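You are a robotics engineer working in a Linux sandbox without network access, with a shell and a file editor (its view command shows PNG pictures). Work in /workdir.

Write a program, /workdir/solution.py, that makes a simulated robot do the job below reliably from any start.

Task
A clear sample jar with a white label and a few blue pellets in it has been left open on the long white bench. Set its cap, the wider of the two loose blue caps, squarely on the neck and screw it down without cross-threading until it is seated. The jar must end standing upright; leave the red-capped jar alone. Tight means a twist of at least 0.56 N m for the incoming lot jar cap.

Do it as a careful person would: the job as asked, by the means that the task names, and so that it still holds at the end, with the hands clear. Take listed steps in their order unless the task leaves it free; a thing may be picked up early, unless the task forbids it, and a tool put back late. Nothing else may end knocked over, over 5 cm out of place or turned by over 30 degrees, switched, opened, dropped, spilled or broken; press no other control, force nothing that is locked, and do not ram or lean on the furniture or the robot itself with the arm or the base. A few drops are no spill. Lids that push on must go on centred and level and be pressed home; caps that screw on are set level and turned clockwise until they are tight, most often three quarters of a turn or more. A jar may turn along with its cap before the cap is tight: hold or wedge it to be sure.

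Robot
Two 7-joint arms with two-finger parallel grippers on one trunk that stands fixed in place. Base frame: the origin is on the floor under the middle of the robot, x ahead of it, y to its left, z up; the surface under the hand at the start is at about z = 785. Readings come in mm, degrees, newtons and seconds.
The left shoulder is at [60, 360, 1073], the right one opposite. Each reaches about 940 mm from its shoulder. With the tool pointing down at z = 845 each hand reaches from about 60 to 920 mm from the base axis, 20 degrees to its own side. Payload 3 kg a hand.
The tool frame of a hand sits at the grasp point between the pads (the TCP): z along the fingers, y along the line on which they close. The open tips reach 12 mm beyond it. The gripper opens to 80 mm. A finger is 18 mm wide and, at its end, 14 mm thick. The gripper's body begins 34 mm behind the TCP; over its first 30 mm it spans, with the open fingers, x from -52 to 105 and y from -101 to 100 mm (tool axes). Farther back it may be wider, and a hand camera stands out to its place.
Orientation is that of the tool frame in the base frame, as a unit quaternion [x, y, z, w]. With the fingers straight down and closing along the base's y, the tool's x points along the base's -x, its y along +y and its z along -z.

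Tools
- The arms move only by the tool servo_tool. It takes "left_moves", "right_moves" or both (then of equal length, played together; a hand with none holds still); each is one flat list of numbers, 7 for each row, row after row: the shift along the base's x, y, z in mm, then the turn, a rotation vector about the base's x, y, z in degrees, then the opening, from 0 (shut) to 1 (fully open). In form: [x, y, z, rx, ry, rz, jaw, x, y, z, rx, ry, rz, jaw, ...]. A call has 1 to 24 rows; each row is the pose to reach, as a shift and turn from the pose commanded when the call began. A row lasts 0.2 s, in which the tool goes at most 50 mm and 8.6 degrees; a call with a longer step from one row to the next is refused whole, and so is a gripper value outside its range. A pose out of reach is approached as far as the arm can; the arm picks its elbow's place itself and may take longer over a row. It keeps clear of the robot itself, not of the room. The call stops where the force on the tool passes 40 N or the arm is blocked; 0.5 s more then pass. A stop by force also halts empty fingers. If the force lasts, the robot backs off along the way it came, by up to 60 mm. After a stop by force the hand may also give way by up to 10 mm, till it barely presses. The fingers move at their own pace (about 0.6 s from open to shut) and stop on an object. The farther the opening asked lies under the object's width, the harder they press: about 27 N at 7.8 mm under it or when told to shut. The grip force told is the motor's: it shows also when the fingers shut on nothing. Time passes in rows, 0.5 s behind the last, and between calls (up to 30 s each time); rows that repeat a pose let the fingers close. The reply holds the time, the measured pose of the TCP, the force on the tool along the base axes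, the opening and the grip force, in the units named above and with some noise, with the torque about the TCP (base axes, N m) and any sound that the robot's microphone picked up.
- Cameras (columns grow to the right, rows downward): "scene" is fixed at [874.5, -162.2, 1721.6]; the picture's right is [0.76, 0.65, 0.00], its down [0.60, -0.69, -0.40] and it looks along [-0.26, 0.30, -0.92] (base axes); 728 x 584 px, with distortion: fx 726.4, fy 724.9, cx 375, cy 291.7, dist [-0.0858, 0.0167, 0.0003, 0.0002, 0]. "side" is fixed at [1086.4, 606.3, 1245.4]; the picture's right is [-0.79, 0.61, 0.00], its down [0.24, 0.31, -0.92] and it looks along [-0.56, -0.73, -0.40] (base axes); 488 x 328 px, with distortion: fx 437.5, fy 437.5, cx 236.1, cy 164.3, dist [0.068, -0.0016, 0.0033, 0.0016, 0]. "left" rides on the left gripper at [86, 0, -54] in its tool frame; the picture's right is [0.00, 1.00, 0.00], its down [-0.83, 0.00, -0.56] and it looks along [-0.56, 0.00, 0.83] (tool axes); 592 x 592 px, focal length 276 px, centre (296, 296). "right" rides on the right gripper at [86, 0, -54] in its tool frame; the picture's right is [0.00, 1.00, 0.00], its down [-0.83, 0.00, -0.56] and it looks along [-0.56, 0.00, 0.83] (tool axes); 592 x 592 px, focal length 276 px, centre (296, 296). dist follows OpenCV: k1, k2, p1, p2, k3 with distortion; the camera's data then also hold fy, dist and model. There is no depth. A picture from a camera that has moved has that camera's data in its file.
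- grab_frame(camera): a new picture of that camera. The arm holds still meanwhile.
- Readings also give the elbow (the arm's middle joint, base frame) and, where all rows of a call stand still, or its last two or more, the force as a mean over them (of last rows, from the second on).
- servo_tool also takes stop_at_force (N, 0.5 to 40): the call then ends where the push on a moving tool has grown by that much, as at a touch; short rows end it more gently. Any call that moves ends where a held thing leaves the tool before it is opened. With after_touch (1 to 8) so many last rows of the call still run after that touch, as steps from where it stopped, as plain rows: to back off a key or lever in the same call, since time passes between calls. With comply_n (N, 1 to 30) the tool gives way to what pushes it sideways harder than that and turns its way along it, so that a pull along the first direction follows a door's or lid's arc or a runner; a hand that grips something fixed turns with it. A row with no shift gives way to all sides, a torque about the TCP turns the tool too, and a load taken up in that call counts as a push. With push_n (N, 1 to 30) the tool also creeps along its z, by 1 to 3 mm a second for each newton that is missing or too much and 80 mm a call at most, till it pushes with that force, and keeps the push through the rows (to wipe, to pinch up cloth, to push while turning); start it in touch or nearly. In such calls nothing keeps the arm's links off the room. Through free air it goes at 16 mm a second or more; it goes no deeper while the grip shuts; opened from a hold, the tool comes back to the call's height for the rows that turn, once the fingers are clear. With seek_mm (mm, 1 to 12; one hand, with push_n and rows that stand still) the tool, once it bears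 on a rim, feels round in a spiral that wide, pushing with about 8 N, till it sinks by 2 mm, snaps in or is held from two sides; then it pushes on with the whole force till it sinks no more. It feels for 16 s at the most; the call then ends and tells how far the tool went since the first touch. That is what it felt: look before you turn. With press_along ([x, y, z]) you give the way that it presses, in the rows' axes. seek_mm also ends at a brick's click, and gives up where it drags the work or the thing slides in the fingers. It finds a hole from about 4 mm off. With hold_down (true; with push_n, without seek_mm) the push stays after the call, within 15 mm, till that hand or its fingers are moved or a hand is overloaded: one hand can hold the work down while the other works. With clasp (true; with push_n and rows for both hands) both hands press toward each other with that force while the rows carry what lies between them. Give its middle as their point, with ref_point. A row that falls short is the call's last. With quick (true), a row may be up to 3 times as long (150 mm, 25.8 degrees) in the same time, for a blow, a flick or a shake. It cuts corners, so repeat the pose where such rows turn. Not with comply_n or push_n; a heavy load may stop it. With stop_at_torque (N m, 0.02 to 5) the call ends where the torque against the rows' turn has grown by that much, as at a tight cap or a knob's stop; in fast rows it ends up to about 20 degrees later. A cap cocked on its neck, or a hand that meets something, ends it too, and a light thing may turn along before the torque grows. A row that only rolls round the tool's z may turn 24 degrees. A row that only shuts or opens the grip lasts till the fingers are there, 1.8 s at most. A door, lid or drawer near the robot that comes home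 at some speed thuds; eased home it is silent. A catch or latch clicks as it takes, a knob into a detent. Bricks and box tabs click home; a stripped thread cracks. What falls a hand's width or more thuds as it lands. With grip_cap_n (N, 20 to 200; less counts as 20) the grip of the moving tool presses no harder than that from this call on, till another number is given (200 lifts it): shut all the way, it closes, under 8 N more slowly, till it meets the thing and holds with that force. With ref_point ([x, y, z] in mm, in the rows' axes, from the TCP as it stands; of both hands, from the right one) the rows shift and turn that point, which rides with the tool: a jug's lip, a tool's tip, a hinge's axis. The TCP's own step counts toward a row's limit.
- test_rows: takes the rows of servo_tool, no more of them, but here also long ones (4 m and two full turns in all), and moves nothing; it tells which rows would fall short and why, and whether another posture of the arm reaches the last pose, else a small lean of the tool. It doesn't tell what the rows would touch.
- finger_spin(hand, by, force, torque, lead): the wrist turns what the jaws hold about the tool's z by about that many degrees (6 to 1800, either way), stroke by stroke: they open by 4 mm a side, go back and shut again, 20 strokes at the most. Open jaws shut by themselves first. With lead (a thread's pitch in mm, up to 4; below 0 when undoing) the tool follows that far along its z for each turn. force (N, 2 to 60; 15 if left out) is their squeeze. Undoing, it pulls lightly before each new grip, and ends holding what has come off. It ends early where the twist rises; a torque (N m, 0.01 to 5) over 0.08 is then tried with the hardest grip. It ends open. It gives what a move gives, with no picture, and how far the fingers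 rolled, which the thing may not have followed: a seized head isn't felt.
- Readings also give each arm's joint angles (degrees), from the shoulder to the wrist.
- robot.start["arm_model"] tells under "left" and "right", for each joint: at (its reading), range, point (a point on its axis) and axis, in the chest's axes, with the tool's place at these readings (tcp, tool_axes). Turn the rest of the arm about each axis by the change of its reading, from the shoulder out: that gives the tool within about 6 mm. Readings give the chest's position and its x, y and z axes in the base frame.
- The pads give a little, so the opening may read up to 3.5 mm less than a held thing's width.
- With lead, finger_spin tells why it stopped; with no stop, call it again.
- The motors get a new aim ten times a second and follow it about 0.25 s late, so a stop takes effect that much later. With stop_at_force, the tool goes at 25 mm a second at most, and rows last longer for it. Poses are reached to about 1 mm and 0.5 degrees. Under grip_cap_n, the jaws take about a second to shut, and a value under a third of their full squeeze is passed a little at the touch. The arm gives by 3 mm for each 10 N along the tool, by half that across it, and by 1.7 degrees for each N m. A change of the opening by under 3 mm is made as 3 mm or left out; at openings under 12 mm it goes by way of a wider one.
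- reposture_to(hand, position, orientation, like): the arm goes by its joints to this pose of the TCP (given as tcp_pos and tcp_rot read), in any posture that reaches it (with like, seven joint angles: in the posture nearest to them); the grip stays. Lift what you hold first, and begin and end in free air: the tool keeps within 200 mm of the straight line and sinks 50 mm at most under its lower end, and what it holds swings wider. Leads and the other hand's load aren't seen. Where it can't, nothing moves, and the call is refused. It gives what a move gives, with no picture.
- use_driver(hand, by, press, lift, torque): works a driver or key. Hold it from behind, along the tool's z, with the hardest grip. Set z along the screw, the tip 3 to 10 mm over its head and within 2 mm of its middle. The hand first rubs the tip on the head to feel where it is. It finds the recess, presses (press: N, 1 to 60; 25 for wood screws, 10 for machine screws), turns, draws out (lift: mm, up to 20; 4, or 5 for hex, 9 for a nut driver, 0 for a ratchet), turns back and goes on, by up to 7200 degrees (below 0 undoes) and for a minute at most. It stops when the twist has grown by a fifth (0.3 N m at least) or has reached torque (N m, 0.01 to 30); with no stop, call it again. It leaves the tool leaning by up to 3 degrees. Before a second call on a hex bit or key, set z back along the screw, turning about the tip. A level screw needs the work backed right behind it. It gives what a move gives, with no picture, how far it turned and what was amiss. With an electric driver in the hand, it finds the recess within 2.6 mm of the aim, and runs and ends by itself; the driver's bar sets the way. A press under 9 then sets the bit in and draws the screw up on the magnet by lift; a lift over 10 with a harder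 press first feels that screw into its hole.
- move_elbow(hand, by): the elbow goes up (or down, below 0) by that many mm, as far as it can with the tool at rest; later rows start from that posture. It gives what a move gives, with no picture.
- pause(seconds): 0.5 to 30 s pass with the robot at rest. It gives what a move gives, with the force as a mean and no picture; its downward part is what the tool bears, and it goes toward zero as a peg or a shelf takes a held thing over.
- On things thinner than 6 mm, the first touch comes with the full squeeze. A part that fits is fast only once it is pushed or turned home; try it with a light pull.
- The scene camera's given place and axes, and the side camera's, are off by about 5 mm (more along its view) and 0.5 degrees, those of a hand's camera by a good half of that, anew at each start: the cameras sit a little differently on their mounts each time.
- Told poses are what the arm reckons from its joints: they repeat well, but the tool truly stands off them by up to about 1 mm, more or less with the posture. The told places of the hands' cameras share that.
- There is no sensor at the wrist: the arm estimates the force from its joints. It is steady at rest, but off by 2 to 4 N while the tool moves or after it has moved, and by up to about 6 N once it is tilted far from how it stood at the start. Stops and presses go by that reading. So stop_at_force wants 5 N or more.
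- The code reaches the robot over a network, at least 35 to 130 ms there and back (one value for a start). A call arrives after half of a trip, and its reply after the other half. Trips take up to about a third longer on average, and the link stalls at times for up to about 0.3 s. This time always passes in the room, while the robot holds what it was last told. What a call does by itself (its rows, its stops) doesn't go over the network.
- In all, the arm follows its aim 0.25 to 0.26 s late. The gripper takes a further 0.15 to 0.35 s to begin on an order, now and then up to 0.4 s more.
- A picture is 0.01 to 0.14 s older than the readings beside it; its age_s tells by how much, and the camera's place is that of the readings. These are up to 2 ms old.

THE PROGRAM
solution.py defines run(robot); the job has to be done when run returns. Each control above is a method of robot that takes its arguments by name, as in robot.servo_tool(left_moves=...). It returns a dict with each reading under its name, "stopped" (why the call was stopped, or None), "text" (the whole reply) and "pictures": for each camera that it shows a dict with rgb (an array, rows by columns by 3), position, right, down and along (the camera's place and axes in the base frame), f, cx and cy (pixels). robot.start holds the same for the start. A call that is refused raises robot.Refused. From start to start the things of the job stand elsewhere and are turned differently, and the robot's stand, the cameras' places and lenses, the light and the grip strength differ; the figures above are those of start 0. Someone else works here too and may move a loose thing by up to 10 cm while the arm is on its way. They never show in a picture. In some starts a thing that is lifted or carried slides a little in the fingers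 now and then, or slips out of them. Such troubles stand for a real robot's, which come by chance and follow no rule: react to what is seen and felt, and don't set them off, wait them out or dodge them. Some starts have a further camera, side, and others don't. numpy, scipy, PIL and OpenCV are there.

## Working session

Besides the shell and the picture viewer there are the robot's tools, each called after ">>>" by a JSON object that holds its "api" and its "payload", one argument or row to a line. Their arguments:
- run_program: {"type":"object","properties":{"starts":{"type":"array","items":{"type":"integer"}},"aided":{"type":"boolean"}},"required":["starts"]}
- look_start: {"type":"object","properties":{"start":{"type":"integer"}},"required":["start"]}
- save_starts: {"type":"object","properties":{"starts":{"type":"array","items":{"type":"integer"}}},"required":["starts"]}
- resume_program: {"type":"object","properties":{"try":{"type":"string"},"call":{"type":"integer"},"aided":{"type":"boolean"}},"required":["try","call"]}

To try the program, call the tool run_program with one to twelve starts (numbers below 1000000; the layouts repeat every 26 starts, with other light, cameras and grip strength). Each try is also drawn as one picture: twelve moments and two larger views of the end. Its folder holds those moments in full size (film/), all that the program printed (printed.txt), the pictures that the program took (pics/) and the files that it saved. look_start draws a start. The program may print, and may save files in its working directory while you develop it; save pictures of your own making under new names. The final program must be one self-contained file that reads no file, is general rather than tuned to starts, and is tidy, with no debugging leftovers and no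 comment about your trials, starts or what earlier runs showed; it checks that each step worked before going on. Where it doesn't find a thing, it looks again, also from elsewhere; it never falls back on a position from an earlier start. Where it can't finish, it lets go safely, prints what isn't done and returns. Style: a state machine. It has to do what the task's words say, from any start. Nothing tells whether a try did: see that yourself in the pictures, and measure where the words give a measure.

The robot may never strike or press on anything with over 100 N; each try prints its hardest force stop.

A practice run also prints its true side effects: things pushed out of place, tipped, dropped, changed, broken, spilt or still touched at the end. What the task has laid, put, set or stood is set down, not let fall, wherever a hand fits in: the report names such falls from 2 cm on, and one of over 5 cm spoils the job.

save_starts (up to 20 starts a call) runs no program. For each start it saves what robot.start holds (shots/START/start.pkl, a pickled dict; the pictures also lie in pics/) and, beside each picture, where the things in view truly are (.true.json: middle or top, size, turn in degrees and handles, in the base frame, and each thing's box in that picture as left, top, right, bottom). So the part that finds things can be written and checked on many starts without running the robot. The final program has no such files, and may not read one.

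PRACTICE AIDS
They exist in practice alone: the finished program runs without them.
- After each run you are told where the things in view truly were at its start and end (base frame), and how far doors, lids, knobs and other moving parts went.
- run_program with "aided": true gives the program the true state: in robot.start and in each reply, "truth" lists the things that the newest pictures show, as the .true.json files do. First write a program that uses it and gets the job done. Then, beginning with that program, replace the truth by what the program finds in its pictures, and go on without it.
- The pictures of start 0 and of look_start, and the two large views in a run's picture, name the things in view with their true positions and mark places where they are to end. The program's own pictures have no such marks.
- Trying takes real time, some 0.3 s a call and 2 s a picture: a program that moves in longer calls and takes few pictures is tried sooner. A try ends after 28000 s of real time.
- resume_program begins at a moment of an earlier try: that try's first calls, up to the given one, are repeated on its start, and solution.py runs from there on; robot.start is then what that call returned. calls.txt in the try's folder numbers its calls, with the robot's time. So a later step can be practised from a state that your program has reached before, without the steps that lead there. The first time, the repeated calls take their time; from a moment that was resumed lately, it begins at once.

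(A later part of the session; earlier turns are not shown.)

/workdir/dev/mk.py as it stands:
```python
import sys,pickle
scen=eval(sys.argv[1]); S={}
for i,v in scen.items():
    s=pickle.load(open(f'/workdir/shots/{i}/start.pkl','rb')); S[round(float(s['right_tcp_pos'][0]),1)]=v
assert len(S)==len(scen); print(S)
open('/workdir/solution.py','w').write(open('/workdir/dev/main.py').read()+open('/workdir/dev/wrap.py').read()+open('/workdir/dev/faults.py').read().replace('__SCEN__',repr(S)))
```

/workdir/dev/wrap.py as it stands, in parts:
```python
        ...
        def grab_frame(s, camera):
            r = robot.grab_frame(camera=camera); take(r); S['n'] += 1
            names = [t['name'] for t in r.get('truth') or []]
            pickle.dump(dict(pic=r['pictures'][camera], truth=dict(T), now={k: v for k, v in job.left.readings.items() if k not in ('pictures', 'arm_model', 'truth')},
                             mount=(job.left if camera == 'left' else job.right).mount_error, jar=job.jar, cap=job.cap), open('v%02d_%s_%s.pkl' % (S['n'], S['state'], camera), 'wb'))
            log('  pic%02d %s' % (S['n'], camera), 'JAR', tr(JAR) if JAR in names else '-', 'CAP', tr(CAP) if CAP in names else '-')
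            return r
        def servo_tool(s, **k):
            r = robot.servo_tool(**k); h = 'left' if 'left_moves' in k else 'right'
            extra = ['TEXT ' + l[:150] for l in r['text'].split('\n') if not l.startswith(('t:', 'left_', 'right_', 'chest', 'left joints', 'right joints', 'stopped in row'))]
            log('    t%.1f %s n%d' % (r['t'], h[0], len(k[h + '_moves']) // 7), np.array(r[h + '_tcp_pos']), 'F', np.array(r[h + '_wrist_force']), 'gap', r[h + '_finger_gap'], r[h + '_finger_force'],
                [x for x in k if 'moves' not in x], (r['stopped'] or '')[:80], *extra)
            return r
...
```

```bash
cd /workdir && for s in 200 204; do echo "#### $s"; awk '/^== (centre_jar)/{p=1} /^== tighten/{p=0} p' runs/030_start$s/log.txt | cut -c1-170; done; ls runs/030_start200 | head -50
```

```text
#### 200
== centre_jar
    t39.7 r n5 [719.8  -0.5 925. ] F [ 1.9 -0.5  0.5] gap 79.9 0.1 [] 
  pic11 left JAR - CAP -
   > find_open_jar [719.8   2. ]
    t40.8 r n1 [720.1   0.5 890. ] F [ 0.4 -0.9 -1.3] gap 79.9 0.0 [] 
    t43.4 r n2 [720.    0.1 845.2] F [ 1.1  0.4 -1.3] gap 79.9 0.2 ['stop_at_force'] 
    t45.2 r n2 [720.    0.  845.1] F [ 1.7  0.3 -2.6] gap 54.0 34.5 [] 
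    t46.3 r n1 [719.9   0.  845.1] F [ 1.5  0.3 -2.6] gap 79.9 0.1 [] 
    t49.4 r n12 [719.8  -0.4 844.9] F [1.8 1.5 1.1] gap 79.9 0.2 ['stop_at_force'] 
    t51.4 r n2 [720.   -0.1 844.9] F [ 1.2  0.3 -1.1] gap 54.0 32.8 [] 
    t52.4 r n1 [720.   -0.1 844.9] F [ 1.3  0.3 -1.1] gap 79.9 0.0 [] 
   > crossing [720.   -0.1]
    t53.5 r n2 [720.2  -0.4 925.4] F [ 2.3  0.7 -0.4] gap 79.9 0.1 [] 
== pick_cap
    t56.4 r n12 [ 720.3 -199.2  925. ] F [ 1.4  0.6 -1.7] gap 79.9 0.1 [] 
  pic12 right JAR - CAP -
   > find_cap [ 720.6 -198.2]
  pic13 left JAR - CAP -
   > find_open_jar [719.4   2.9]
    t58.2 r n3 [ 720.3 -198.4  839.6] F [ 1.6  0.6 -1.1] gap 79.9 0.0 [] 
  pic14 right JAR - CAP -
   > find_cap [ 720.6 -198.4]
    t60.6 r n1 [ 719.8 -198.6  799.6] F [-0.3 -0.4  0. ] gap 79.9 0.0 ['stop_at_force'] 
  pic15 right JAR - CAP -
    t63.7 r n12 [ 721.2 -198.7  800.2] F [1.4 0.3 0.3] gap 79.9 0.1 [] 
    t65.5 r n2 [ 721.4 -198.8  800.3] F [3.1 0.7 1.4] gap 54.8 34.0 [] 
  pic16 right JAR - CAP -
   > crossing [ 721.  -197.8]
== set_cap
    t67.6 r n5 [ 721.3 -198.1  899.7] F [ 3.5 -0.2 -1.1] gap 55.1 34.2 [] 
    t69.8 r n8 [720.4  -1.6 899.1] F [-0.7 -0.7 -0.5] gap 54.8 33.3 [] 
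  pic17 left JAR - CAP -
   > find_open_jar [719.3   4.2]
  pic18 right JAR - CAP -
   > cap_slide [1.3 0.2 2.5] 144.8
    t71.2 r n1 [720.9  -0.8 896.7] F [-0.8  1.6  0.1] gap 54.8 33.8 [] 
    t71.9 r n1 [720.6  -0.6 893.4] F [-0.1  0.2  0.4] gap 54.8 33.7 [] 
    t72.6 r n1 [720.8  -0.7 891.2] F [0.7 1.1 0. ] gap 54.8 33.7 [] 
    t74.1 r n8 [720.9  -0.2 888.6] F [-0.3 -0.2  0. ] gap 54.8 33.0 ['stop_at_force'] stopped in row 5 (right hand): the force on the tool changed by as much as was a
  pic19 right JAR - CAP -
   > cap_slide [1.2 0.4 2.6] 144.9
    t75.2 r n1 [720.8   0.  892.7] F [ 2.   0.4 -1. ] gap 54.8 33.6 [] 
    t76.0 r n1 [721.   -1.1 900.2] F [1.3 0.  0.9] gap 54.8 33.8 [] 
  pic20 left JAR - CAP -
   > find_open_jar [719.9   2.9]
  pic21 right JAR - CAP -
   > cap_slide [1.4 0.4 2.4] 144.8
    t77.3 r n1 [719.9  -0.8 896.8] F [2.2 2.  0.6] gap 54.8 33.4 [] 
    t78.1 r n1 [721.   -0.7 893.6] F [ 1.5 -1.8 -0.7] gap 54.8 32.8 [] 
    t78.8 r n1 [720.4  -0.6 890.5] F [ 0.9 -0.3  0.4] gap 54.8 32.9 [] 
    t80.3 r n8 [720.7  -0.3 887.7] F [ 1.2  0.3 -0.9] gap 54.8 33.3 ['stop_at_force'] stopped in row 5 (right hand): the force on the tool changed by as much as was a
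  pic22 right JAR - CAP -
   > cap_slide [1.2 0.4 2.6] 144.8
    t81.3 r n1 [721.   -0.1 893.6] F [ 2.3 -1.4 -2.5] gap 54.8 33.8 [] 
    t82.1 r n1 [720.5  -1.7 899.1] F [ 2.1  1.  -0.5] gap 54.8 33.6 [] 
  pic23 left JAR - CAP -
   > find_open_jar [719.5   4.1]
  pic24 right JAR - CAP -
   > cap_slide [1.3 0.2 2.5] 144.7
    t83.5 r n1 [721.4  -1.3 896.9] F [ 1.9  0.1 -1.1] gap 54.8 33.0 [] 
    t84.2 r n1 [721.2  -1.4 893.2] F [ 1.8 -0.5  0.1] gap 54.8 33.2 [] 
    t84.9 r n1 [721.3  -1.2 891.3] F [ 0.1  1.3 -0.9] gap 54.8 33.4 [] 
    t86.4 r n8 [721.4  -0.3 888.6] F [-0.5 -0.4 -0.6] gap 54.8 33.6 ['stop_at_force'] stopped in row 5 (right hand): the force on the tool changed by as much as was a
  pic25 right JAR - CAP -
   > cap_slide [1.2 0.4 2.6] 144.7
    t87.5 r n1 [721.7  -0.5 892.9] F [ 1.  -0.1 -2.5] gap 54.8 33.3 [] 
    t88.2 r n1 [719.6  -0.5 899. ] F [ 1.2  2.6 -2. ] gap 54.8 33.6 [] 
  pic26 left JAR - CAP -
   > find_open_jar [719.7   4.1]
  pic27 right JAR - CAP -
   > cap_slide [1.4 0.5 2.4] 144.8
    t89.7 r n1 [719.3  -0.2 896.6] F [ 0.7  0.8 -1.9] gap 54.8 32.8 [] 
    t90.4 r n1 [719.5   0.  893.3] F [ 1.3 -0.6  0.1] gap 54.8 33.4 [] 
    t91.2 r n1 [719.5   0.2 891.3] F [ 2.1 -0.3 -1. ] gap 54.8 33.7 [] 
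    t93.1 r n8 [720.3   0.1 880.2] F [2.3 0.9 0.5] gap 54.8 33.2 ['stop_at_force'] stopped in row 7 (right hand): the force on the tool changed by as much as was a
  pic28 right JAR - CAP -
   > cap_slide [1.2 0.4 2.6] 144.8
== run_down
    t94.7 r n3 [720.5   0.6 880.1] F [-1.2 -0.9 11.8] gap 54.8 33.4 ['push_n'] 
    t98.1 r n14 [721.7   1.  878.6] F [ 2.5  0.6 15.6] gap 54.8 33.0 ['push_n'] 
    t101.4 r n14 [721.5   0.3 877.3] F [ 0.7 -1.9 16. ] gap 54.8 33.5 ['push_n'] 
    t103.0 r n1 [721.4   0.2 877.3] F [ 1.5  0.  -0.2] gap 79.5 0.0 [] 
    t104.1 r n2 [720.4   0.2 935.2] F [1.1 1.3 0.2] gap 79.5 0.0 [] 
    t104.8 r n1 [720.7  -0.4 943.8] F [ 1.1 -0.5  0.7] gap 79.5 0.0 [] 
#### 204
== centre_jar
    t46.5 r n5 [720.7  -1.1 924.9] F [0.2 1.9 0. ] gap 79.8 0.0 [] 
  pic11 left JAR - CAP -
   > find_open_jar [720.6   1.8]
    t47.7 r n1 [720.    0.5 890.2] F [-0.6 -1.2  0.9] gap 79.8 0.2 [] 
    t50.1 r n2 [719.2  -0.7 844.8] F [-1.3 -1.6  0.3] gap 79.8 0.0 ['stop_at_force'] 
    t52.2 r n2 [720.1  -0.8 845.1] F [-1.1 -0.7 -0.4] gap 53.9 41.4 [] 
    t53.6 r n1 [720.1  -0.8 845.1] F [-1.1 -0.6 -0.4] gap 79.8 0.0 [] 
    t56.6 r n12 [719.    1.  844.9] F [-0.7 -0.6  1. ] gap 79.8 0.0 ['stop_at_force'] 
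    t58.5 r n2 [719.3   0.9 844.9] F [-0.4 -0.5 -0.1] gap 53.9 40.6 [] 
    t59.7 r n1 [719.3   0.9 844.9] F [-0.2 -0.5 -0.1] gap 79.8 0.1 [] 
   > crossing [720.6  -0. ]
    t61.5 r n2 [720.4   0.5 924.7] F [-1.  -1.5  0.8] gap 79.8 0.1 [] 
== pick_cap
    t64.5 r n12 [ 720.  -200.6  925.2] F [-1.2 -0.6  0.8] gap 79.8 0.1 [] 
  pic12 right JAR - CAP -
   > find_cap [ 719.8 -200.6]
  pic13 left JAR - CAP -
   > find_open_jar [720.1   1.3]
    t66.3 r n3 [ 719.5 -199.9  840.4] F [ 0.5 -0.4  2.7] gap 79.8 0.1 [] 
  pic14 right JAR - CAP -
   > find_cap [ 719.6 -200. ]
    t68.8 r n1 [ 719.6 -200.3  799.3] F [-0.2 -1.6  0. ] gap 79.8 0.0 ['stop_at_force'] 
  pic15 right JAR - CAP -
    t72.1 r n12 [ 719.8 -200.2  800.3] F [ 0.7 -3.   2.2] gap 79.8 0.1 [] 
    t74.0 r n2 [ 719.9 -200.2  800.3] F [ 0.9 -3.1  2.4] gap 54.5 41.9 [] 
  pic16 right JAR - CAP -
   > crossing [ 719.2 -200.3]
== set_cap
    t76.4 r n5 [ 719.8 -200.7  899.2] F [0.8 0.2 0.8] gap 54.5 41.1 [] 
    t78.8 r n9 [720.9   0.1 899.4] F [-1.8 -0.8  0.1] gap 54.5 42.2 [] 
  pic17 left JAR - CAP -
   > find_open_jar [721.3   1.8]
  pic18 right JAR - CAP -
   > cap_slide [ 0.5  0.2 -0.2] 145.2
    t80.5 r n1 [721.1   0.1 895.7] F [-0.9 -0.9  0.3] gap 54.5 42.3 [] 
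    t81.3 r n1 [720.7   0.3 891.4] F [-1.   0.3  0.1] gap 54.5 42.0 [] 
    t82.1 r n1 [721.4  -0.8 888.3] F [-1.  -0.3  2.2] gap 54.5 41.6 [] 
    t83.7 r n8 [721.4  -0.4 885.6] F [-1.3 -0.6  1.1] gap 54.5 41.5 ['stop_at_force'] stopped in row 5 (right hand): the force on the tool changed by as much as was a
  pic19 right JAR - CAP -
   > cap_slide [ 0.3  0.1 -0.1] 145.3
    t85.0 r n1 [721.3  -0.3 892.9] F [ 0.6  0.1 -0.9] gap 54.5 42.2 [] 
    t85.9 r n1 [721.2  -0.2 899.4] F [-0.3 -0.8 -1.5] gap 54.5 41.9 [] 
  pic20 left JAR - CAP -
   > find_open_jar [721.5   1.8]
  pic21 right JAR - CAP -
   > cap_slide [ 0.3  0.1 -0.1] 144.8
    t87.5 r n1 [721.1  -0.5 895.8] F [-1.   0.1 -0.3] gap 54.5 42.1 [] 
    t88.3 r n1 [721.1  -0.4 892.1] F [-2.5 -0.2 -0.1] gap 54.5 42.0 [] 
    t89.1 r n1 [721.4  -0.4 888.1] F [-0.7 -0.6  0.8] gap 54.5 41.7 [] 
    t90.6 r n8 [721.8  -0.2 885.5] F [0.  0.4 1.1] gap 54.5 41.7 ['stop_at_force'] stopped in row 5 (right hand): the force on the tool changed by as much as was a
  pic22 right JAR - CAP -
   > cap_slide [ 0.3  0.1 -0.1] 144.8
    t91.9 r n1 [720.5  -0.5 892.7] F [-0.6 -0.6  0.5] gap 54.5 42.1 [] 
    t92.7 r n1 [722.4  -0.6 899.2] F [-0.2  0.1  0.2] gap 54.5 42.2 [] 
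  pic23 left JAR - CAP -
   > find_open_jar [720.6   1.5]
  pic24 right JAR - CAP -
   > cap_slide [ 0.3  0.2 -0.1] 144.8
    t94.1 r n1 [722.2  -0.2 896.1] F [-0.6  0.8  0.4] gap 54.5 41.4 [] 
    t94.9 r n1 [721.7  -0.9 892. ] F [-1.1 -1.2  0.5] gap 54.5 41.5 [] 
    t95.7 r n1 [721.7  -1.1 888.4] F [ 0.1 -0.8  1. ] gap 54.5 41.2 [] 
    t97.3 r n8 [722.   -1.1 885.5] F [ 0.7 -0.4  2.3] gap 54.5 42.0 ['stop_at_force'] stopped in row 5 (right hand): the force on the tool changed by as much as was a
  pic25 right JAR - CAP -
   > cap_slide [ 0.3  0.1 -0.1] 144.8
    t98.5 r n1 [721.9  -1.2 893.1] F [ 0.5 -2.1 -0.8] gap 54.5 41.5 [] 
    t99.3 r n1 [719.8  -0.2 899.2] F [ 0.  -0.6 -0.5] gap 54.5 41.7 [] 
  pic26 left JAR - CAP -
   > find_open_jar [721.2   1.8]
  pic27 right JAR - CAP -
   > cap_slide [ 0.5  0.2 -0.2] 145.3
    t100.9 r n1 [719.9   0.3 896.2] F [ 0.6 -1.   0.6] gap 54.5 41.7 [] 
    t101.8 r n1 [720.7   0.5 891.7] F [ 0.3 -1.4  2.1] gap 54.5 41.3 [] 
    t102.5 r n1 [720.4   0.6 888.7] F [ 0.4 -1.6  1.4] gap 54.5 41.8 [] 
    t104.9 r n8 [720.9  -0.2 877. ] F [-2.4 -2.   0.3] gap 54.5 41.5 ['stop_at_force'] stopped in row 8 (right hand): the force on the tool changed by as much as was a
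  pic28 right JAR - CAP -
   > cap_slide [ 0.3  0.1 -0.1] 145.2
== run_down
    t106.4 r n3 [720.9   0.2 876.8] F [-3.6 -3.  10.6] gap 54.5 42.0 ['push_n'] 
    t109.8 r n14 [721.2   0.7 875.6] F [-1.5 -2.7 13.6] gap 54.5 42.1 ['push_n'] 
    t113.2 r n14 [722.1   1.2 874.6] F [ 0.1 -1.1 14.1] gap 54.5 41.4 ['push_n'] 
    t115.2 r n1 [721.9   1.2 874.6] F [-0.1 -0.2 -0.6] gap 79.5 0.1 [] 
    t116.5 r n2 [720.6   0.6 936.6] F [-1.  -1.1  1.2] gap 79.5 0.0 [] 
    t117.3 r n1 [722.    1.2 944.4] F [ 0.7 -2.1  0.4] gap 79.5 0.0 [] 
calls.txt
film
film.png
log.txt
pics
printed.txt
solution.py
v01_survey_scene.pkl
v02_survey_left.pkl
v03_park_cap_right.pkl
v04_park_cap_right.pkl
v05_park_cap_left.pkl
v06_park_cap_right.pkl
v07_fetch_jar_left.pkl
v08_fetch_jar_left.pkl
v09_fetch_jar_left.pkl
v10_fetch_jar_left.pkl
v11_centre_jar_left.pkl
v12_pick_cap_right.pkl
v13_pick_cap_left.pkl
v14_pick_cap_right.pkl
v15_pick_cap_right.pkl
v16_pick_cap_right.pkl
v17_set_cap_left.pkl
v18_set_cap_right.pkl
v19_set_cap_right.pkl
v20_set_cap_left.pkl
v21_set_cap_right.pkl
v22_set_cap_right.pkl
v23_set_cap_left.pkl
v24_set_cap_right.pkl
v25_set_cap_right.pkl
v26_set_cap_left.pkl
v27_set_cap_right.pkl
v28_set_cap_right.pkl
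v29_tighten_left.pkl
v30_tighten_left.pkl
v31_return_jar_left.pkl
v32_inspect_left.pkl
```

```bash
cd /workdir && awk '/^== (pick_cap)/{p=1} /^== run_down/{p=0} p' runs/030_start206/log.txt | cut -c1-170; awk 'length>120' dev/main.py; python -m pyflakes dev/main.py 2>&1 | head
```

```text
== pick_cap
    t56.1 r n12 [ 720.3 -199.7  925.4] F [0.4 0.  2.8] gap 79.8 0.1 [] 
  pic12 right JAR - CAP -
   > find_cap [ 719.8 -200.8]
  pic13 left JAR - CAP -
   > find_open_jar [717.9   1.9]
    t58.0 r n3 [ 720.1 -200.7  839.7] F [ 1.8 -1.9 -0.1] gap 79.8 0.0 [] 
  pic14 right JAR - CAP -
   > find_cap [ 719.8 -200.8]
    t60.5 r n1 [ 719.6 -200.6  800.4] F [-0.1 -0.2  2. ] gap 79.8 0.2 ['stop_at_force'] 
  pic15 right JAR - CAP -
    t63.7 r n12 [ 719.6 -200.8  800.1] F [ 1.1  1.7 -0.5] gap 79.8 0.2 [] 
    t65.5 r n2 [ 719.9 -201.   799.9] F [ 1.   1.4 -0.3] gap 54.9 43.1 [] 
  pic16 right JAR - CAP -
   > crossing [ 719.5 -200.7]
== set_cap
    t67.6 r n5 [ 719.  -201.2  899. ] F [1.3 1.1 0.2] gap 55.2 43.4 [] 
    t70.0 r n9 [721.1   0.6 898.6] F [2.4 0.6 1.3] gap 55.2 43.3 [] 
  pic17 left JAR - CAP -
   > find_open_jar [718.5   2.5]
  pic18 right JAR - CAP -
   > cap_slide [-2.9  1.   3.4] 144.6
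!! Setback('the cap has slid in the fingers')
== recover
    t71.6 r n2 [720.5   0.7 924.8] F [0.8 0.5 0.4] gap 55.2 42.9 [] 
    t74.0 r n9 [ 720.1 -199.8  925.6] F [ 2.6 -1.2  1. ] gap 54.6 42.4 [] 
    t78.8 r n3 [ 720.2 -199.7  819.8] F [ 1.2 -0.4  1.8] gap 54.6 42.4 ['stop_at_force'] 
    t81.8 r n11 [ 720.7 -200.7  801.6] F [ 1.4 -1.6  1.9] gap 54.6 42.9 ['stop_at_force'] stopped in row 11 (right hand): the force on the tool changed by as much as was 
    t83.0 r n1 [ 720.7 -200.7  801.5] F [ 1.2 -1.6  1.8] gap 79.8 0.1 [] 
    t84.2 r n3 [ 720.1 -200.3  924. ] F [ 2.7 -0.8 -0.3] gap 79.8 0.0 [] 
    t84.9 r n1 [ 720.2 -200.3  924.6] F [ 2.7 -0.5  0.4] gap 79.8 0.1 [] 
    t88.1 r n12 [ 620.1 -299.8  995.5] F [ 0.8  1.9 -1.4] gap 79.8 0.1 [] 
== survey
  pic19 scene JAR - CAP -
   > find_open_jar [712.3   5.6]
   > find_cap [ 711.6 -195.6]
  pic20 left JAR - CAP -
   > find_open_jar [718.    1.4]
== make_room
== park_cap
== fetch_jar
  pic21 left JAR - CAP -
   > find_open_jar [718.    1.1]
    t89.9 l n2 [686.8 118.1 867.9] F [-1.   1.8  0. ] gap 79.8 0.0 [] 
  pic22 left JAR - CAP -
   > find_open_jar [718.5   0.8]
    t91.2 l n2 [699.2  70.8 854.2] F [-3.8  1.2 -0.2] gap 79.8 0.0 [] 
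  pic23 left JAR - CAP -
   > find_open_jar [718.5   0.5]
    t92.4 l n2 [706.3  46.7 847.7] F [-3.4  0.1  0.2] gap 79.8 0.1 [] 
    t93.8 l n4 [717.2   5.2 836.4] F [-3.4 -0.3  0.1] gap 79.8 0.0 [] 
    t95.7 l n2 [717.3   5.3 836.6] F [-3.3 -0.8  0.2] gap 54.9 43.0 [] 
    t96.7 l n2 [717.2   5.4 843.3] F [-1.7 -1.1 -0.7] gap 54.9 42.8 [] 
    t97.4 l n1 [718.3   4.4 843.4] F [-2.6  0.6 -1.1] gap 54.9 43.5 [] 
    t99.3 l n5 [718.2   4.2 836.6] F [-1.6  0.6  1.1] gap 54.9 43.1 ['stop_at_force'] stopped in row 5 (left hand): the force on the tool changed by as much as was as
    t100.5 l n1 [718.2   4.2 836.6] F [-1.7  0.7  0.7] gap 79.8 0.0 [] 
    t101.8 l n4 [700.9  69.4 854.4] F [-3.3 -0.7  0.6] gap 79.8 0.1 [] 
    t103.0 l n3 [675.3 168.3 926.8] F [-1.3 -0.5  1.5] gap 79.8 0.0 [] 
  pic24 left JAR - CAP -
   > find_open_jar [717.3  -0.3]
== centre_jar
    t105.8 r n8 [719.4  -0.8 924.9] F [0.4 0.8 2.1] gap 79.8 0.1 [] 
  pic25 left JAR - CAP -
   > find_open_jar [717.7   0.5]
    t107.1 r n1 [719.7   0.6 890.2] F [-0.3  0.   0.5] gap 79.8 0.0 [] 
    t109.5 r n2 [720.2   0.1 845.2] F [1.7 0.1 1. ] gap 79.8 0.1 ['stop_at_force'] 
    t111.3 r n2 [720.3  -0.  845.2] F [1.7 0.1 1.1] gap 53.7 42.3 [] 
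    t112.3 r n1 [720.3  -0.  845.2] F [1.6 0.1 1.1] gap 79.8 0.1 [] 
    t115.3 r n12 [720.1  -0.  844.9] F [ 0.3 -2.1  2.6] gap 79.8 0.2 ['stop_at_force'] 
    t117.1 r n2 [720.2  -0.  844.8] F [ 0.3 -2.2  2.6] gap 53.7 42.2 [] 
    t118.5 r n1 [720.2  -0.  844.9] F [ 0.4 -2.2  2.7] gap 79.8 0.1 [] 
   > crossing [720.3  -0. ]
    t119.5 r n2 [720.8  -0.7 925.2] F [ 1.5 -0.4  0.4] gap 79.8 0.0 [] 
== pick_cap
    t122.4 r n12 [ 710.8 -195.1  924.9] F [0.5 0.6 0.9] gap 79.8 0.0 [] 
  pic26 right JAR - CAP -
   > find_cap [ 719.8 -200.8]
  pic27 left JAR - CAP -
   > find_open_jar [718.6   2. ]
    t124.4 r n3 [ 720.2 -200.2  839.5] F [ 1.3 -2.1  1. ] gap 79.8 0.2 [] 
  pic28 right JAR - CAP -
   > find_cap [ 719.2 -200.6]
    t126.8 r n1 [ 719.1 -201.3  800.5] F [ 0.  -0.3  0.7] gap 79.8 0.0 ['stop_at_force'] 
  pic29 right JAR - CAP -
    t130.0 r n12 [ 719.5 -200.1  800.2] F [0.  1.4 0. ] gap 79.8 0.0 [] 
    t131.9 r n2 [ 719.4 -200.1  800.2] F [0.1 1.5 0.1] gap 54.6 43.1 [] 
  pic30 right JAR - CAP -
   > crossing [ 719.8 -199.9]
== set_cap
    t134.0 r n5 [ 719.1 -200.9  899.1] F [ 1.5 -0.1  0.4] gap 54.6 43.4 [] 
    t136.3 r n9 [720.4   0.3 899.1] F [1.4 0.8 1.3] gap 54.6 42.6 [] 
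  pic31 left JAR - CAP -
   > find_open_jar [719.1   1.8]
  pic32 right JAR - CAP -
   > cap_slide [ 0.2  0.1 -0.5] 145.1
    t137.9 r n1 [720.1   0.6 895.9] F [0.8 1.  2. ] gap 54.6 42.7 [] 
    t138.7 r n1 [720.2   0.6 891.2] F [-0.2  1.2  2.8] gap 54.6 42.6 [] 
    t139.5 r n1 [720.1   0.8 887.5] F [0.5 2.1 2.8] gap 54.6 43.0 [] 
    t141.6 r n8 [720.1  -0.2 876.8] F [-0.9  0.6  8. ] gap 54.6 43.3 ['stop_at_force'] 
  pic33 right JAR - CAP -
   > cap_slide [-0.1  0.1  0. ] 145.2
python3.13: No module named pyflakes
```

```bash
cd /workdir && python dev/mk.py "{18:('drop_cap',2,2), 7:('drop_cap',0,1), 12:('drop_cap',-2,1)}"
```

```text
{517.0: ('drop_cap', 2, 2), 607.0: ('drop_cap', 0, 1), 566.7: ('drop_cap', -2, 1)}
```

>>> {"api": "run_program", "payload": {
  "starts": [18,7,12],
  "aided": true
}}

```text
start 18: the program ran to its end; ended at 206 s after 168 calls; force stops 0; side effects: none; picture: runs/031_start18/film.png
truly, at the start (base frame, mm): incoming lot jar middle [841.0, 102.0, 827.0], turned -112.0 degrees; incoming lot jar cap middle [780.0, -50.0, 792.0], turned -90.0 degrees
truly, at the end (base frame, mm): incoming lot jar middle [842.0, 102.0, 827.0], turned -119.0 degrees; incoming lot jar cap middle [842.0, 102.0, 866.0], turned 4.0 degrees; test block middle [1025.0, 250.0, 791.0], turned 60.0 degrees; test block middle [1025.0, 190.0, 791.0], turned 78.0 degrees; test block middle [1025.0, 130.0, 791.0], turned 96.0 degrees; retain jar cap middle [895.0, -385.0, 856.0], turned -90.0 degrees; test bar middle [950.0, 556.0, 831.0], turned -90.0 degrees; retain jar middle [895.0, -385.0, 822.0], turned -90.0 degrees; hardness tester knob middle [1100.0, 420.0, 966.0], slid to -0.0 (shut 0.0, open 28.0); test plaque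 middle [1110.0, 230.0, 787.0], turned -75.0 degrees; gauge top drawer middle [807.0, 20.0, 666.0], slid to 0.0 (shut 0.0, open 410.0); test plaque middle [1110.0, 150.0, 787.0], turned -75.0 degrees; test bar middle [950.0, 590.0, 831.0], turned -90.0 degrees; hardness tester middle [1133.0, 405.0, 935.0], turned -90.0 degrees; sample cup middle [1070.0, 40.0, 821.0], turned -90.0 degrees; plain bar rack middle [950.0, 590.0, 800.0], turned -90.0 degrees
truly, parts that move: hardness tester power switch turns from 0 (shut) to 24 (open) degrees: -0 at the start, -0 to -0 on the way, -0 at the end; hardness tester knob slides from 0 (shut) to 28 (open) mm: -0 at the start, -0 to -0 on the way, -0 at the end; gauge top drawer slides from 0 (shut) to 410 (open) mm: 0 at the start, 0 to 0 on the way, 0 at the end; gloss meter button slides from 0 (shut) to 4 (open) mm: -0 at the start, -0 to -0 on the way, -0 at the end; colour meter power switch turns from 0 (shut) to 24 (open) degrees: -0 at the start, -0 to -0 on the way, -0 at the end; colour meter start button slides from 0 (shut) to 4 (open) mm: -0 at the start, -0 to -0 on the way, -0 at the end; colour meter calibrate button slides from 0 (shut) to 4 (open) mm: -0 at the start, -0 to -0 on the way, -0 at the end; gauge third drawer slides from 0 (shut) to 410 (open) mm: 0 at the start, 0 to 0 on the way, 0 at the end
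SCENARIO drop_cap [2, 2]
SET_CAP: injected drop
Done: the cap is tight and the jar stands upright in its place.

start 7: the program ran to its end; ended at 283 s after 292 calls; force stops 0; side effects: lot jar was pushed out of place; picture: runs/031_start7/film.png
truly, at the start (base frame, mm): incoming lot jar middle [804.0, 25.0, 827.0], turned 60.0 degrees; incoming lot jar cap middle [780.0, -150.0, 792.0], turned -90.0 degrees; retain jar cap middle [895.0, -485.0, 856.0], turned -90.0 degrees; retain jar middle [895.0, -485.0, 822.0], turned -90.0 degrees; gloss meter button middle [980.0, -170.0, 859.0], slid to -0.0 (shut 0.0, open 4.0); hardness tester power switch middle [1080.0, 259.0, 974.0], turned to -0.0 degrees (shut 0.0, open 24.0)
truly, at the end (base frame, mm): incoming lot jar middle [713.0, -189.0, 827.0], turned 59.0 degrees; incoming lot jar cap middle [713.0, -189.0, 869.0], turned -90.0 degrees; retain jar cap middle [895.0, -485.0, 856.0], turned -90.0 degrees; retain jar middle [895.0, -485.0, 822.0], turned -90.0 degrees; gloss meter button middle [980.0, -170.0, 859.0], slid to -0.0 (shut 0.0, open 4.0); colour meter power switch middle [1005.0, -283.0, 829.0], turned to -0.0 degrees (shut 0.0, open 24.0); gloss meter middle [980.0, -170.0, 820.0], turned -90.0 degrees; gauge top drawer middle [807.0, -80.0, 666.0], slid to 0.0 (shut 0.0, open 410.0); colour meter start button middle [1006.0, -426.0, 830.0], slid to -0.0 (shut 0.0, open 4.0); moulded cap middle [930.0, -550.0, 794.0], turned -90.0 degrees
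truly, parts that move: gloss meter button slides from 0 (shut) to 4 (open) mm: -0 at the start, -0 to -0 on the way, -0 at the end; hardness tester power switch turns from 0 (shut) to 24 (open) degrees: -0 at the start, -0 to -0 on the way, -0 at the end; hardness tester knob slides from 0 (shut) to 28 (open) mm: -0 at the start, -0 to -0 on the way, -0 at the end; gauge top drawer slides from 0 (shut) to 410 (open) mm: 0 at the start, 0 to 0 on the way, 0 at the end; colour meter power switch turns from 0 (shut) to 24 (open) degrees: -0 at the start, -0 to -0 on the way, -0 at the end; colour meter start button slides from 0 (shut) to 4 (open) mm: -0 at the start, -0 to -0 on the way, -0 at the end; colour meter calibrate button slides from 0 (shut) to 4 (open) mm: -0 at the start, -0 to -0 on the way, -0 at the end; thickness gauge power switch turns from 0 (shut) to 24 (open) degrees: -0 at the start, -0 to -0 on the way, -0 at the end
SCENARIO drop_cap [0, 1]
SET_CAP: injected drop
SURVEY: the jar is not where it was
SURVEY: the jar is not where it was
SURVEY: the jar is out of reach
SURVEY: the jar is out of reach
SURVEY: the jar is not where it was
SURVEY: the jar is out of reach
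SURVEY: the jar is out of reach
SURVEY: the jar is out of reach
SURVEY: the jar is out of reach
SURVEY: the jar is out of reach
Not done: the cap is not on the jar.

start 12: the program ran to its end; ended at 233 s after 178 calls; force stops 0; side effects: none; picture: runs/031_start12/film.png
truly, at the start (base frame, mm): incoming lot jar middle [876.0, 61.0, 827.0], turned -30.0 degrees; incoming lot jar cap middle [780.0, -150.0, 792.0], turned -90.0 degrees
truly, at the end (base frame, mm): incoming lot jar middle [877.0, 61.0, 827.0], turned -44.0 degrees; incoming lot jar cap middle [877.0, 61.0, 866.0], turned 2.0 degrees; test block middle [1025.0, 150.0, 791.0], turned 60.0 degrees; test block middle [1025.0, 90.0, 791.0], turned 78.0 degrees; hardness tester power switch middle [1080.0, 259.0, 974.0], turned to -0.0 degrees (shut 0.0, open 24.0); test bar middle [950.0, 456.0, 831.0], turned -90.0 degrees; test block middle [1025.0, 30.0, 791.0], turned 96.0 degrees; hardness tester knob middle [1100.0, 320.0, 966.0], slid to -0.0 (shut 0.0, open 28.0); test bar middle [950.0, 490.0, 831.0], turned -90.0 degrees; plain bar rack middle [950.0, 490.0, 800.0], turned -90.0 degrees; retain jar cap middle [895.0, -485.0, 856.0], turned -90.0 degrees; test plaque middle [1110.0, 130.0, 787.0], turned -75.0 degrees; hardness tester middle [1133.0, 305.0, 935.0], turned -90.0 degrees; test bar middle [950.0, 524.0, 831.0], turned -90.0 degrees; retain jar middle [895.0, -485.0, 822.0], turned -90.0 degrees; test plaque middle [1110.0, 50.0, 787.0], turned -75.0 degrees
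truly, parts that move: hardness tester power switch turns from 0 (shut) to 24 (open) degrees: -0 at the start, -0 to -0 on the way, -0 at the end; hardness tester knob slides from 0 (shut) to 28 (open) mm: -0 at the start, -0 to -0 on the way, -0 at the end; gauge top drawer slides from 0 (shut) to 410 (open) mm: 0 at the start, 0 to 0 on the way, 0 at the end; gloss meter button slides from 0 (shut) to 4 (open) mm: -0 at the start, -0 to -0 on the way, -0 at the end; colour meter power switch turns from 0 (shut) to 24 (open) degrees: -0 at the start, -0 to -0 on the way, -0 at the end; gauge third drawer slides from 0 (shut) to 410 (open) mm: 0 at the start, 0 to 0 on the way, 0 at the end; colour meter start button slides from 0 (shut) to 4 (open) mm: -0 at the start, -0 to -0 on the way, -0 at the end; colour meter calibrate button slides from 0 (shut) to 4 (open) mm: -0 at the start, -0 to -0 on the way, -0 at the end
SCENARIO drop_cap [-2, 1]
SET_CAP: injected drop
Done: the cap is tight and the jar stands upright in its place.
```

```bash
cd /workdir && awk '/^== (set_cap)/{p=1} p' runs/031_start7/log.txt | cut -c1-200 | head -110
```

```text
(no output)
```

View /workdir/runs/031_start7/film.png

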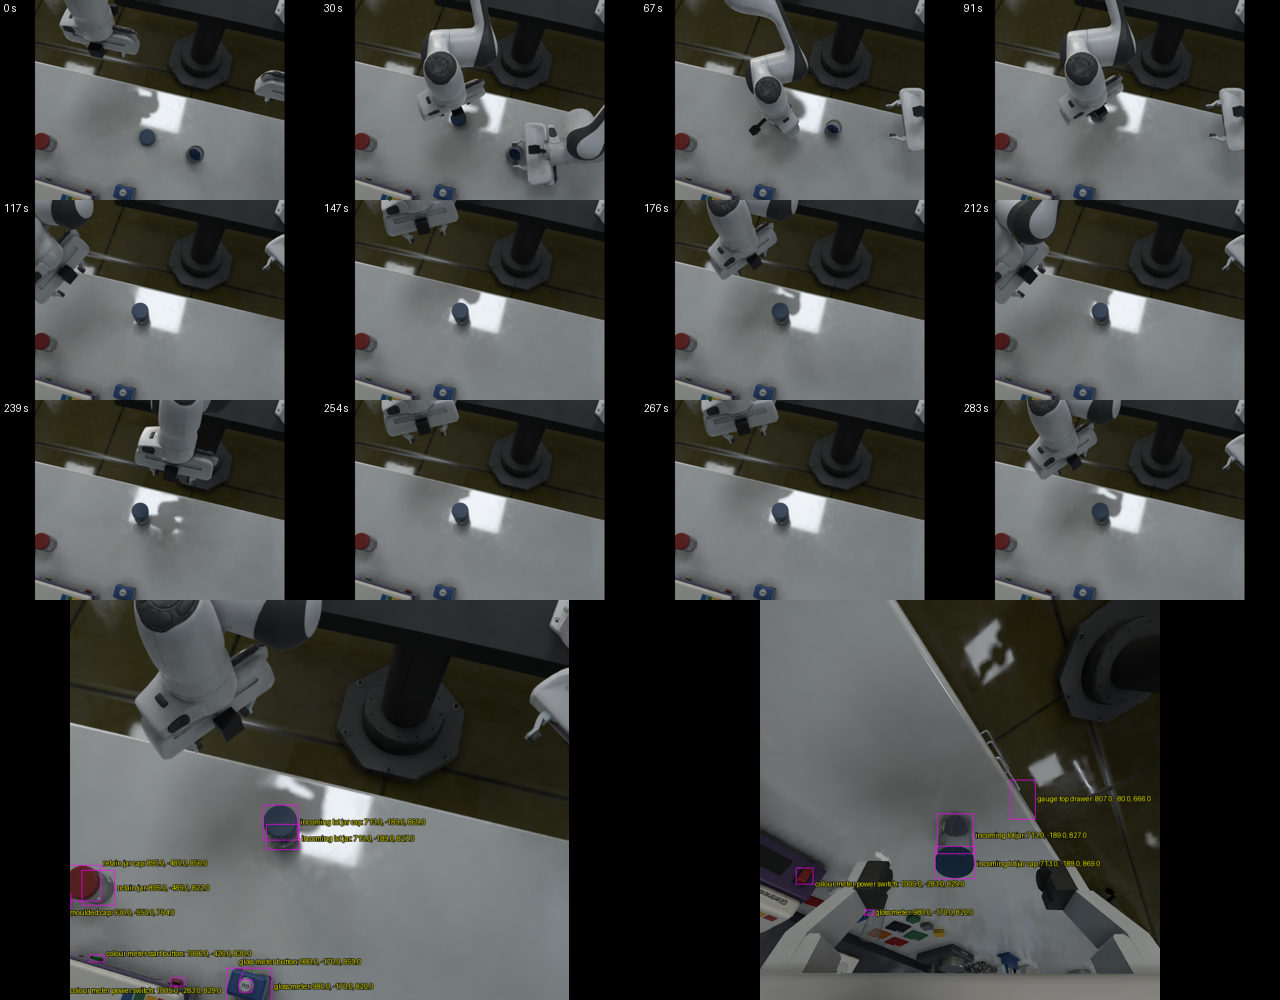

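```bash
cd /workdir && grep -n "^==\|^!!" runs/031_start7/log.txt | head -30; awk '/^== pick_cap/{p=1} p' runs/031_start7/log.txt | cut -c1-200 | sed -n 14,90p
```

```text
2:== survey
10:== make_room
11:== park_cap
32:== fetch_jar
52:== centre_jar
65:== pick_cap
83:== recover
87:== clear_neck
102:== survey
141:!! Setback('the jar is not where it was')
142:== recover
145:== survey
178:!! Setback('the jar is not where it was')
179:== recover
182:== survey
220:!! Setback('the jar is out of reach')
221:== recover
224:== survey
246:!! Setback('the jar is out of reach')
247:== recover
250:== survey
283:!! Setback('the jar is not where it was')
284:== recover
287:== survey
325:!! Setback('the jar is out of reach')
326:== recover
329:== survey
351:!! Setback('the jar is out of reach')
352:== recover
355:== survey
  pic16 right JAR [720   0 827] y60 t0 CAP [ 721 -200  793] y-90 t0
   > crossing [ 720.6 -199.4]
    t71.1 r n5 [ 720.1 -200.   899. ] F [ 1.5 -0.3  0.9] gap 54.7 40.9 [] 
    t73.6 r n9 [721.2  -0.  898.7] F [-1.1  0.4  1. ] gap 54.6 41.0 [] 
    t75.0 r n2 [720.9   0.4 899. ] F [-1.   1.2 -0.7] gap 64.7 0.0 [] 
== recover
    t76.3 r n1 [720.9   0.4 899. ] F [-1.   1.3 -0.8] gap 79.7 0.0 [] 
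    t77.3 r n2 [721.    0.3 945.5] F [-1.7 -1.7  1.3] gap 79.7 0.1 [] 
    t80.4 r n12 [ 620.2 -299.6  995.7] F [ 1.3 -1.3  2.4] gap 79.7 0.2 [] 
== clear_neck
    t82.6 r n8 [720.   -0.5 944.8] F [-3.2 -1.3  1.3] gap 79.7 0.0 [] 
  pic17 right JAR [720   0 827] y60 t0 CAP [720   0 869] y-89 t0
   > find_cap [718.1  -2.6]
    t83.9 r n1 [717.6  -1.9 906.4] F [-1.8 -1.   1.8] gap 79.7 0.1 [] 
    t85.5 r n1 [718.3  -2.8 878.9] F [0.7 0.9 2.1] gap 79.7 0.0 ['stop_at_force'] 
    t87.5 r n2 [718.4  -2.9 879.1] F [0.6 1.1 1.9] gap 55.0 41.1 [] 
    t88.9 r n4 [718.1  -3.2 924.7] F [-1.  -0.5  0.7] gap 55.0 41.1 [] 
    t91.2 r n8 [ 719.9 -199.   925.1] F [-1.4 -0.3  0.6] gap 55.0 40.5 [] 
    t94.2 r n3 [ 720.6 -199.1  879.4] F [-0.9 -1.5  2.8] gap 55.0 40.9 ['stop_at_force'] stopped in row 2 (right hand): the force on the tool changed by as much as was a
    t95.5 r n21 [ 720.2 -199.2  879.4] F [-0.9 -2.2  3.4] gap 55.0 40.6 ['stop_at_force'] stopped in row 3 (right hand): the force on the tool changed by as much as was a
    t96.9 r n1 [ 720.2 -199.2  879.5] F [-0.8 -0.8  3. ] gap 79.9 0.1 [] 
    t98.0 r n2 [ 720.2 -200.   924.6] F [-0.6  0.5 -0.9] gap 79.9 0.0 [] 
    t98.8 r n1 [ 720.2 -199.6  924.6] F [-1.6  0.   0.1] gap 79.9 0.0 [] 
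    t100.2 r n4 [ 620.5 -299.9  994.8] F [-1.2 -0.2  2. ] gap 79.9 0.2 [] 
== survey
  pic18 scene JAR [ 713 -189  827] y59 t0 CAP [ 713 -189  869] y-90 t0
   > find_open_jar None
   > find_cap None
  pic19 right JAR [ 713 -189  827] y59 t0 CAP [ 713 -189  869] y-90 t0
   > find_open_jar None
   > find_cap None
  pic20 left JAR [ 713 -189  827] y59 t0 CAP [ 713 -189  869] y-90 t0
   > find_open_jar None
   > find_cap None
    t103.6 l n7 [ 559.8  379.8 1049.9] F [-1.4 -2.8 -2. ] gap 79.6 0.2 [] 
    t105.2 r n4 [ 559.5 -320.5 1050.6] F [-0.9 -1.4  1.3] gap 79.9 0.1 [] 
  pic21 scene JAR [ 713 -189  827] y59 t0 CAP [ 713 -189  869] y-90 t0
   > find_open_jar None
   > find_cap None
  pic22 right JAR [ 713 -189  827] y59 t0 CAP [ 713 -189  869] y-90 t0
   > find_open_jar None
   > find_cap None
  pic23 left JAR [ 713 -189  827] y59 t0 CAP [ 713 -189  869] y-90 t0
   > find_open_jar None
   > find_cap None
    t109.0 l n5 [ 740.5  331.6 1020.9] F [-2.8 -2.8 -2.2] gap 79.6 0.0 [] 
    t110.8 r n6 [ 640.2  -99.1 1049.8] F [-1.9 -1.7  1.2] gap 79.9 0.0 [] 
  pic24 scene JAR [ 713 -189  827] y59 t0 CAP [ 713 -189  869] y-90 t0
   > find_open_jar None
   > find_cap [ 691.6 -204.2]
  pic25 right JAR [ 713 -189  827] y59 t0 CAP [ 713 -189  869] y-90 t0
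   > find_open_jar None
  pic26 left JAR [ 713 -189  827] y59 t0 CAP [ 713 -189  869] y-90 t0
   > find_open_jar None
    t114.6 l n6 [ 561.   199.9 1019.6] F [-1.5 -0.9 -1.7] gap 79.6 0.1 [] 
    t117.0 r n9 [ 719.5 -379.3 1029.8] F [-1.2  1.7  1.8] gap 79.9 0.0 [] 
  pic27 scene JAR [ 713 -189  827] y59 t0 CAP [ 713 -189  869] y-90 t0
   > find_open_jar None
  pic28 right JAR [ 713 -189  827] y59 t0 CAP [ 713 -189  869] y-90 t0
   > find_open_jar [934.5 456.9]
    t122.0 l n11 [783.9 543.6 925.8] F [-2.  -1.9 -1.4] gap 79.6 0.1 [] 
  pic29 left JAR [ 713 -189  827] y59 t0 CAP [ 713 -189  869] y-90 t0
   > find_open_jar None
!! Setback('the jar is not where it was')
== recover
    t123.2 r n1 [ 719.5 -379.4 1029.8] F [-1.5 -2.5  0.3] gap 79.9 0.0 [] 
    t124.8 r n4 [ 620.3 -299.9  995. ] F [-1.2 -0.2  0.6] gap 79.9 0.1 [] 
== survey
  pic30 scene JAR [ 713 -189  827] y59 t0 CAP [ 713 -189  869] y-90 t0
   > find_open_jar None
   > find_cap None
  pic31 right JAR [ 713 -189  827] y59 t0 CAP [ 713 -189  869] y-90 t0
   > find_open_jar None
   > find_cap None
  pic32 left JAR [ 713 -189  827] y59 t0 CAP [ 713 -189  869] y-90 t0
   > find_open_jar None
   > find_cap None
```

```bash
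cd /workdir && cp dev/main.py dev/main_v3.py && cat runs/031_start7/calls.txt | sed -n 70,92p | cut -c1-160
```

```text
70 88.9 s servo_tool
71 91.2 s servo_tool
72 94.2 s servo_tool
73 95.5 s servo_tool
74 96.9 s servo_tool
75 98.0 s servo_tool
76 98.8 s servo_tool
77 100.2 s servo_tool
78 100.4 s grab_frame
79 100.6 s grab_frame
80 101.3 s grab_frame
81 103.6 s servo_tool
82 105.2 s servo_tool
83 105.3 s grab_frame
84 105.6 s grab_frame
85 106.0 s grab_frame
86 109.0 s servo_tool
87 110.8 s servo_tool
88 111.0 s grab_frame
89 111.2 s grab_frame
90 111.7 s grab_frame
91 114.6 s servo_tool
92 117.0 s servo_tool
```

```bash
cd /workdir && cat > solution.py <<'EOF'
import numpy as np
def run(robot):
    def tr(tag):
        r = robot.grab_frame(camera='left')
        print(tag, r['right_tcp_pos'], r['right_ft_torque'], [(t['name'][-7:], t['centre'], t['yaw'], t['tilt']) for t in r['truth'] if 'incoming' in t['name']])
    tr('start')
    rows = [v for a in np.linspace(0, 45, 7)[1:] for v in (0, 0, 0, 0, 0, float(a), 0)]
    r = robot.servo_tool(right_moves=rows, push_n=8); print(r['stopped'], r['right_ft_torque'])
    tr('turned')
    r = robot.servo_tool(right_moves=[v for z in (12, 24, 36) for v in (0, 0, z, 0, 0, 0, 0)]); print(r['stopped'])
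    tr('lifted')
EOF
```

```text
(no output)
```

>>> {"api": "resume_program", "payload": {
  "try": "031_start7",
  "call": 69,
  "aided": true
}}

```text
start 7: the program crashed; ended at 88 s after 1 calls; force stops 0; side effects: lot jar/cap is still touched; picture: runs/032_start7/film.png
truly, at the start (base frame, mm): incoming lot jar middle [804.0, 25.0, 827.0], turned 60.0 degrees; incoming lot jar cap middle [780.0, -150.0, 792.0], turned -90.0 degrees; retain jar cap middle [895.0, -485.0, 856.0], turned -90.0 degrees; retain jar middle [895.0, -485.0, 822.0], turned -90.0 degrees; gloss meter button middle [980.0, -170.0, 859.0], slid to -0.0 (shut 0.0, open 4.0); hardness tester power switch middle [1080.0, 259.0, 974.0], turned to -0.0 degrees (shut 0.0, open 24.0)
truly, at the end (base frame, mm): incoming lot jar middle [720.0, 0.0, 828.0], turned 60.0 degrees; incoming lot jar cap middle [720.0, 0.0, 869.0], turned -89.0 degrees; gloss meter button middle [980.0, -170.0, 859.0], slid to -0.0 (shut 0.0, open 4.0); gloss meter middle [980.0, -170.0, 820.0], turned -90.0 degrees; test block middle [1025.0, 30.0, 791.0], turned 96.0 degrees; test block middle [1025.0, 90.0, 791.0], turned 78.0 degrees; test block middle [1025.0, 150.0, 791.0], turned 60.0 degrees; sample cup middle [1070.0, -60.0, 821.0], turned -90.0 degrees; colour meter power switch middle [1005.0, -283.0, 829.0], turned to -0.0 degrees (shut 0.0, open 24.0); test plaque middle [1110.0, 50.0, 787.0], turned -75.0 degrees; white reference tile middle [1080.0, -170.0, 789.0], turned -90.0 degrees; test plaque middle [1110.0, 130.0, 787.0], turned -75.0 degrees; plain bar rack middle [950.0, 490.0, 800.0], turned -90.0 degrees
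truly, parts that move: gloss meter button slides from 0 (shut) to 4 (open) mm: -0 at the start, -0 to -0 on the way, -0 at the end; hardness tester power switch turns from 0 (shut) to 24 (open) degrees: -0 at the start, -0 to -0 on the way, -0 at the end; hardness tester knob slides from 0 (shut) to 28 (open) mm: -0 at the start, -0 to -0 on the way, -0 at the end; gauge top drawer slides from 0 (shut) to 410 (open) mm: 0 at the start, 0 to 0 on the way, 0 at the end; colour meter power switch turns from 0 (shut) to 24 (open) degrees: -0 at the start, -0 to -0 on the way, -0 at the end; gauge third drawer slides from 0 (shut) to 410 (open) mm: 0 at the start, 0 to 0 on the way, 0 at the end; colour meter start button slides from 0 (shut) to 4 (open) mm: -0 at the start, -0 to -0 on the way, -0 at the end; colour meter calibrate button slides from 0 (shut) to 4 (open) mm: -0 at the start, -0 to -0 on the way, -0 at the end
Traceback (most recent call last):
  File "solution.py", line 6, in run
    tr('start')
    ~~^^^^^^^^^
  File "solution.py", line 5, in tr
    print(tag, r['right_tcp_pos'], r['right_ft_torque'], [(t['name'][-7:], t['centre'], t['yaw'], t['tilt']) for t in r['truth'] if 'incoming' in t['name']])
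               ~^^^^^^^^^^^^^^^^^
KeyError: 'right_tcp_pos'
```

```bash
cd /workdir && sed -i "s/print(tag, r\['right_tcp_pos'\], r\['right_ft_torque'\],/print(tag,/" solution.py
```

```text
(no output)
```

>>> {"api": "resume_program", "payload": {
  "try": "031_start7",
  "call": 69,
  "aided": true
}}

```text
start 7: the program ran to its end; ended at 91 s after 5 calls; force stops 0; side effects: lot jar/cap is still touched; picture: runs/033_start7/film.png
truly, at the start (base frame, mm): incoming lot jar middle [804.0, 25.0, 827.0], turned 60.0 degrees; incoming lot jar cap middle [780.0, -150.0, 792.0], turned -90.0 degrees; retain jar cap middle [895.0, -485.0, 856.0], turned -90.0 degrees; retain jar middle [895.0, -485.0, 822.0], turned -90.0 degrees; gloss meter button middle [980.0, -170.0, 859.0], slid to -0.0 (shut 0.0, open 4.0); hardness tester power switch middle [1080.0, 259.0, 974.0], turned to -0.0 degrees (shut 0.0, open 24.0)
truly, at the end (base frame, mm): incoming lot jar middle [718.0, 1.0, 859.0], turned 102.0 degrees; incoming lot jar cap middle [718.0, 1.0, 901.0], turned -44.0 degrees; gloss meter button middle [980.0, -170.0, 859.0], slid to -0.0 (shut 0.0, open 4.0); gloss meter middle [980.0, -170.0, 820.0], turned -90.0 degrees; test block middle [1025.0, 30.0, 791.0], turned 96.0 degrees; test block middle [1025.0, 90.0, 791.0], turned 78.0 degrees; sample cup middle [1070.0, -60.0, 821.0], turned -90.0 degrees; colour meter power switch middle [1005.0, -283.0, 829.0], turned to -0.0 degrees (shut 0.0, open 24.0); test plaque middle [1110.0, 50.0, 787.0], turned -75.0 degrees; white reference tile middle [1080.0, -170.0, 789.0], turned -90.0 degrees
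truly, parts that move: gloss meter button slides from 0 (shut) to 4 (open) mm: -0 at the start, -0 to -0 on the way, -0 at the end; hardness tester power switch turns from 0 (shut) to 24 (open) degrees: -0 at the start, -0 to -0 on the way, -0 at the end; colour meter power switch turns from 0 (shut) to 24 (open) degrees: -0 at the start, -0 to -0 on the way, -0 at the end
start [('lot jar', [720.0, 0.0, 828.0], 60.0, 0), ('jar cap', [720.0, 0.0, 869.0], -89.0, 0)]
None [0.02, 0.15, -0.12]
turned [('lot jar', [718.0, 2.0, 827.0], 102.0, 0), ('jar cap', [718.0, 2.0, 869.0], -44.0, 0)]
None
lifted [('lot jar', [718.0, 1.0, 859.0], 102.0, 0), ('jar cap', [718.0, 1.0, 900.0], -44.0, 0)]
```

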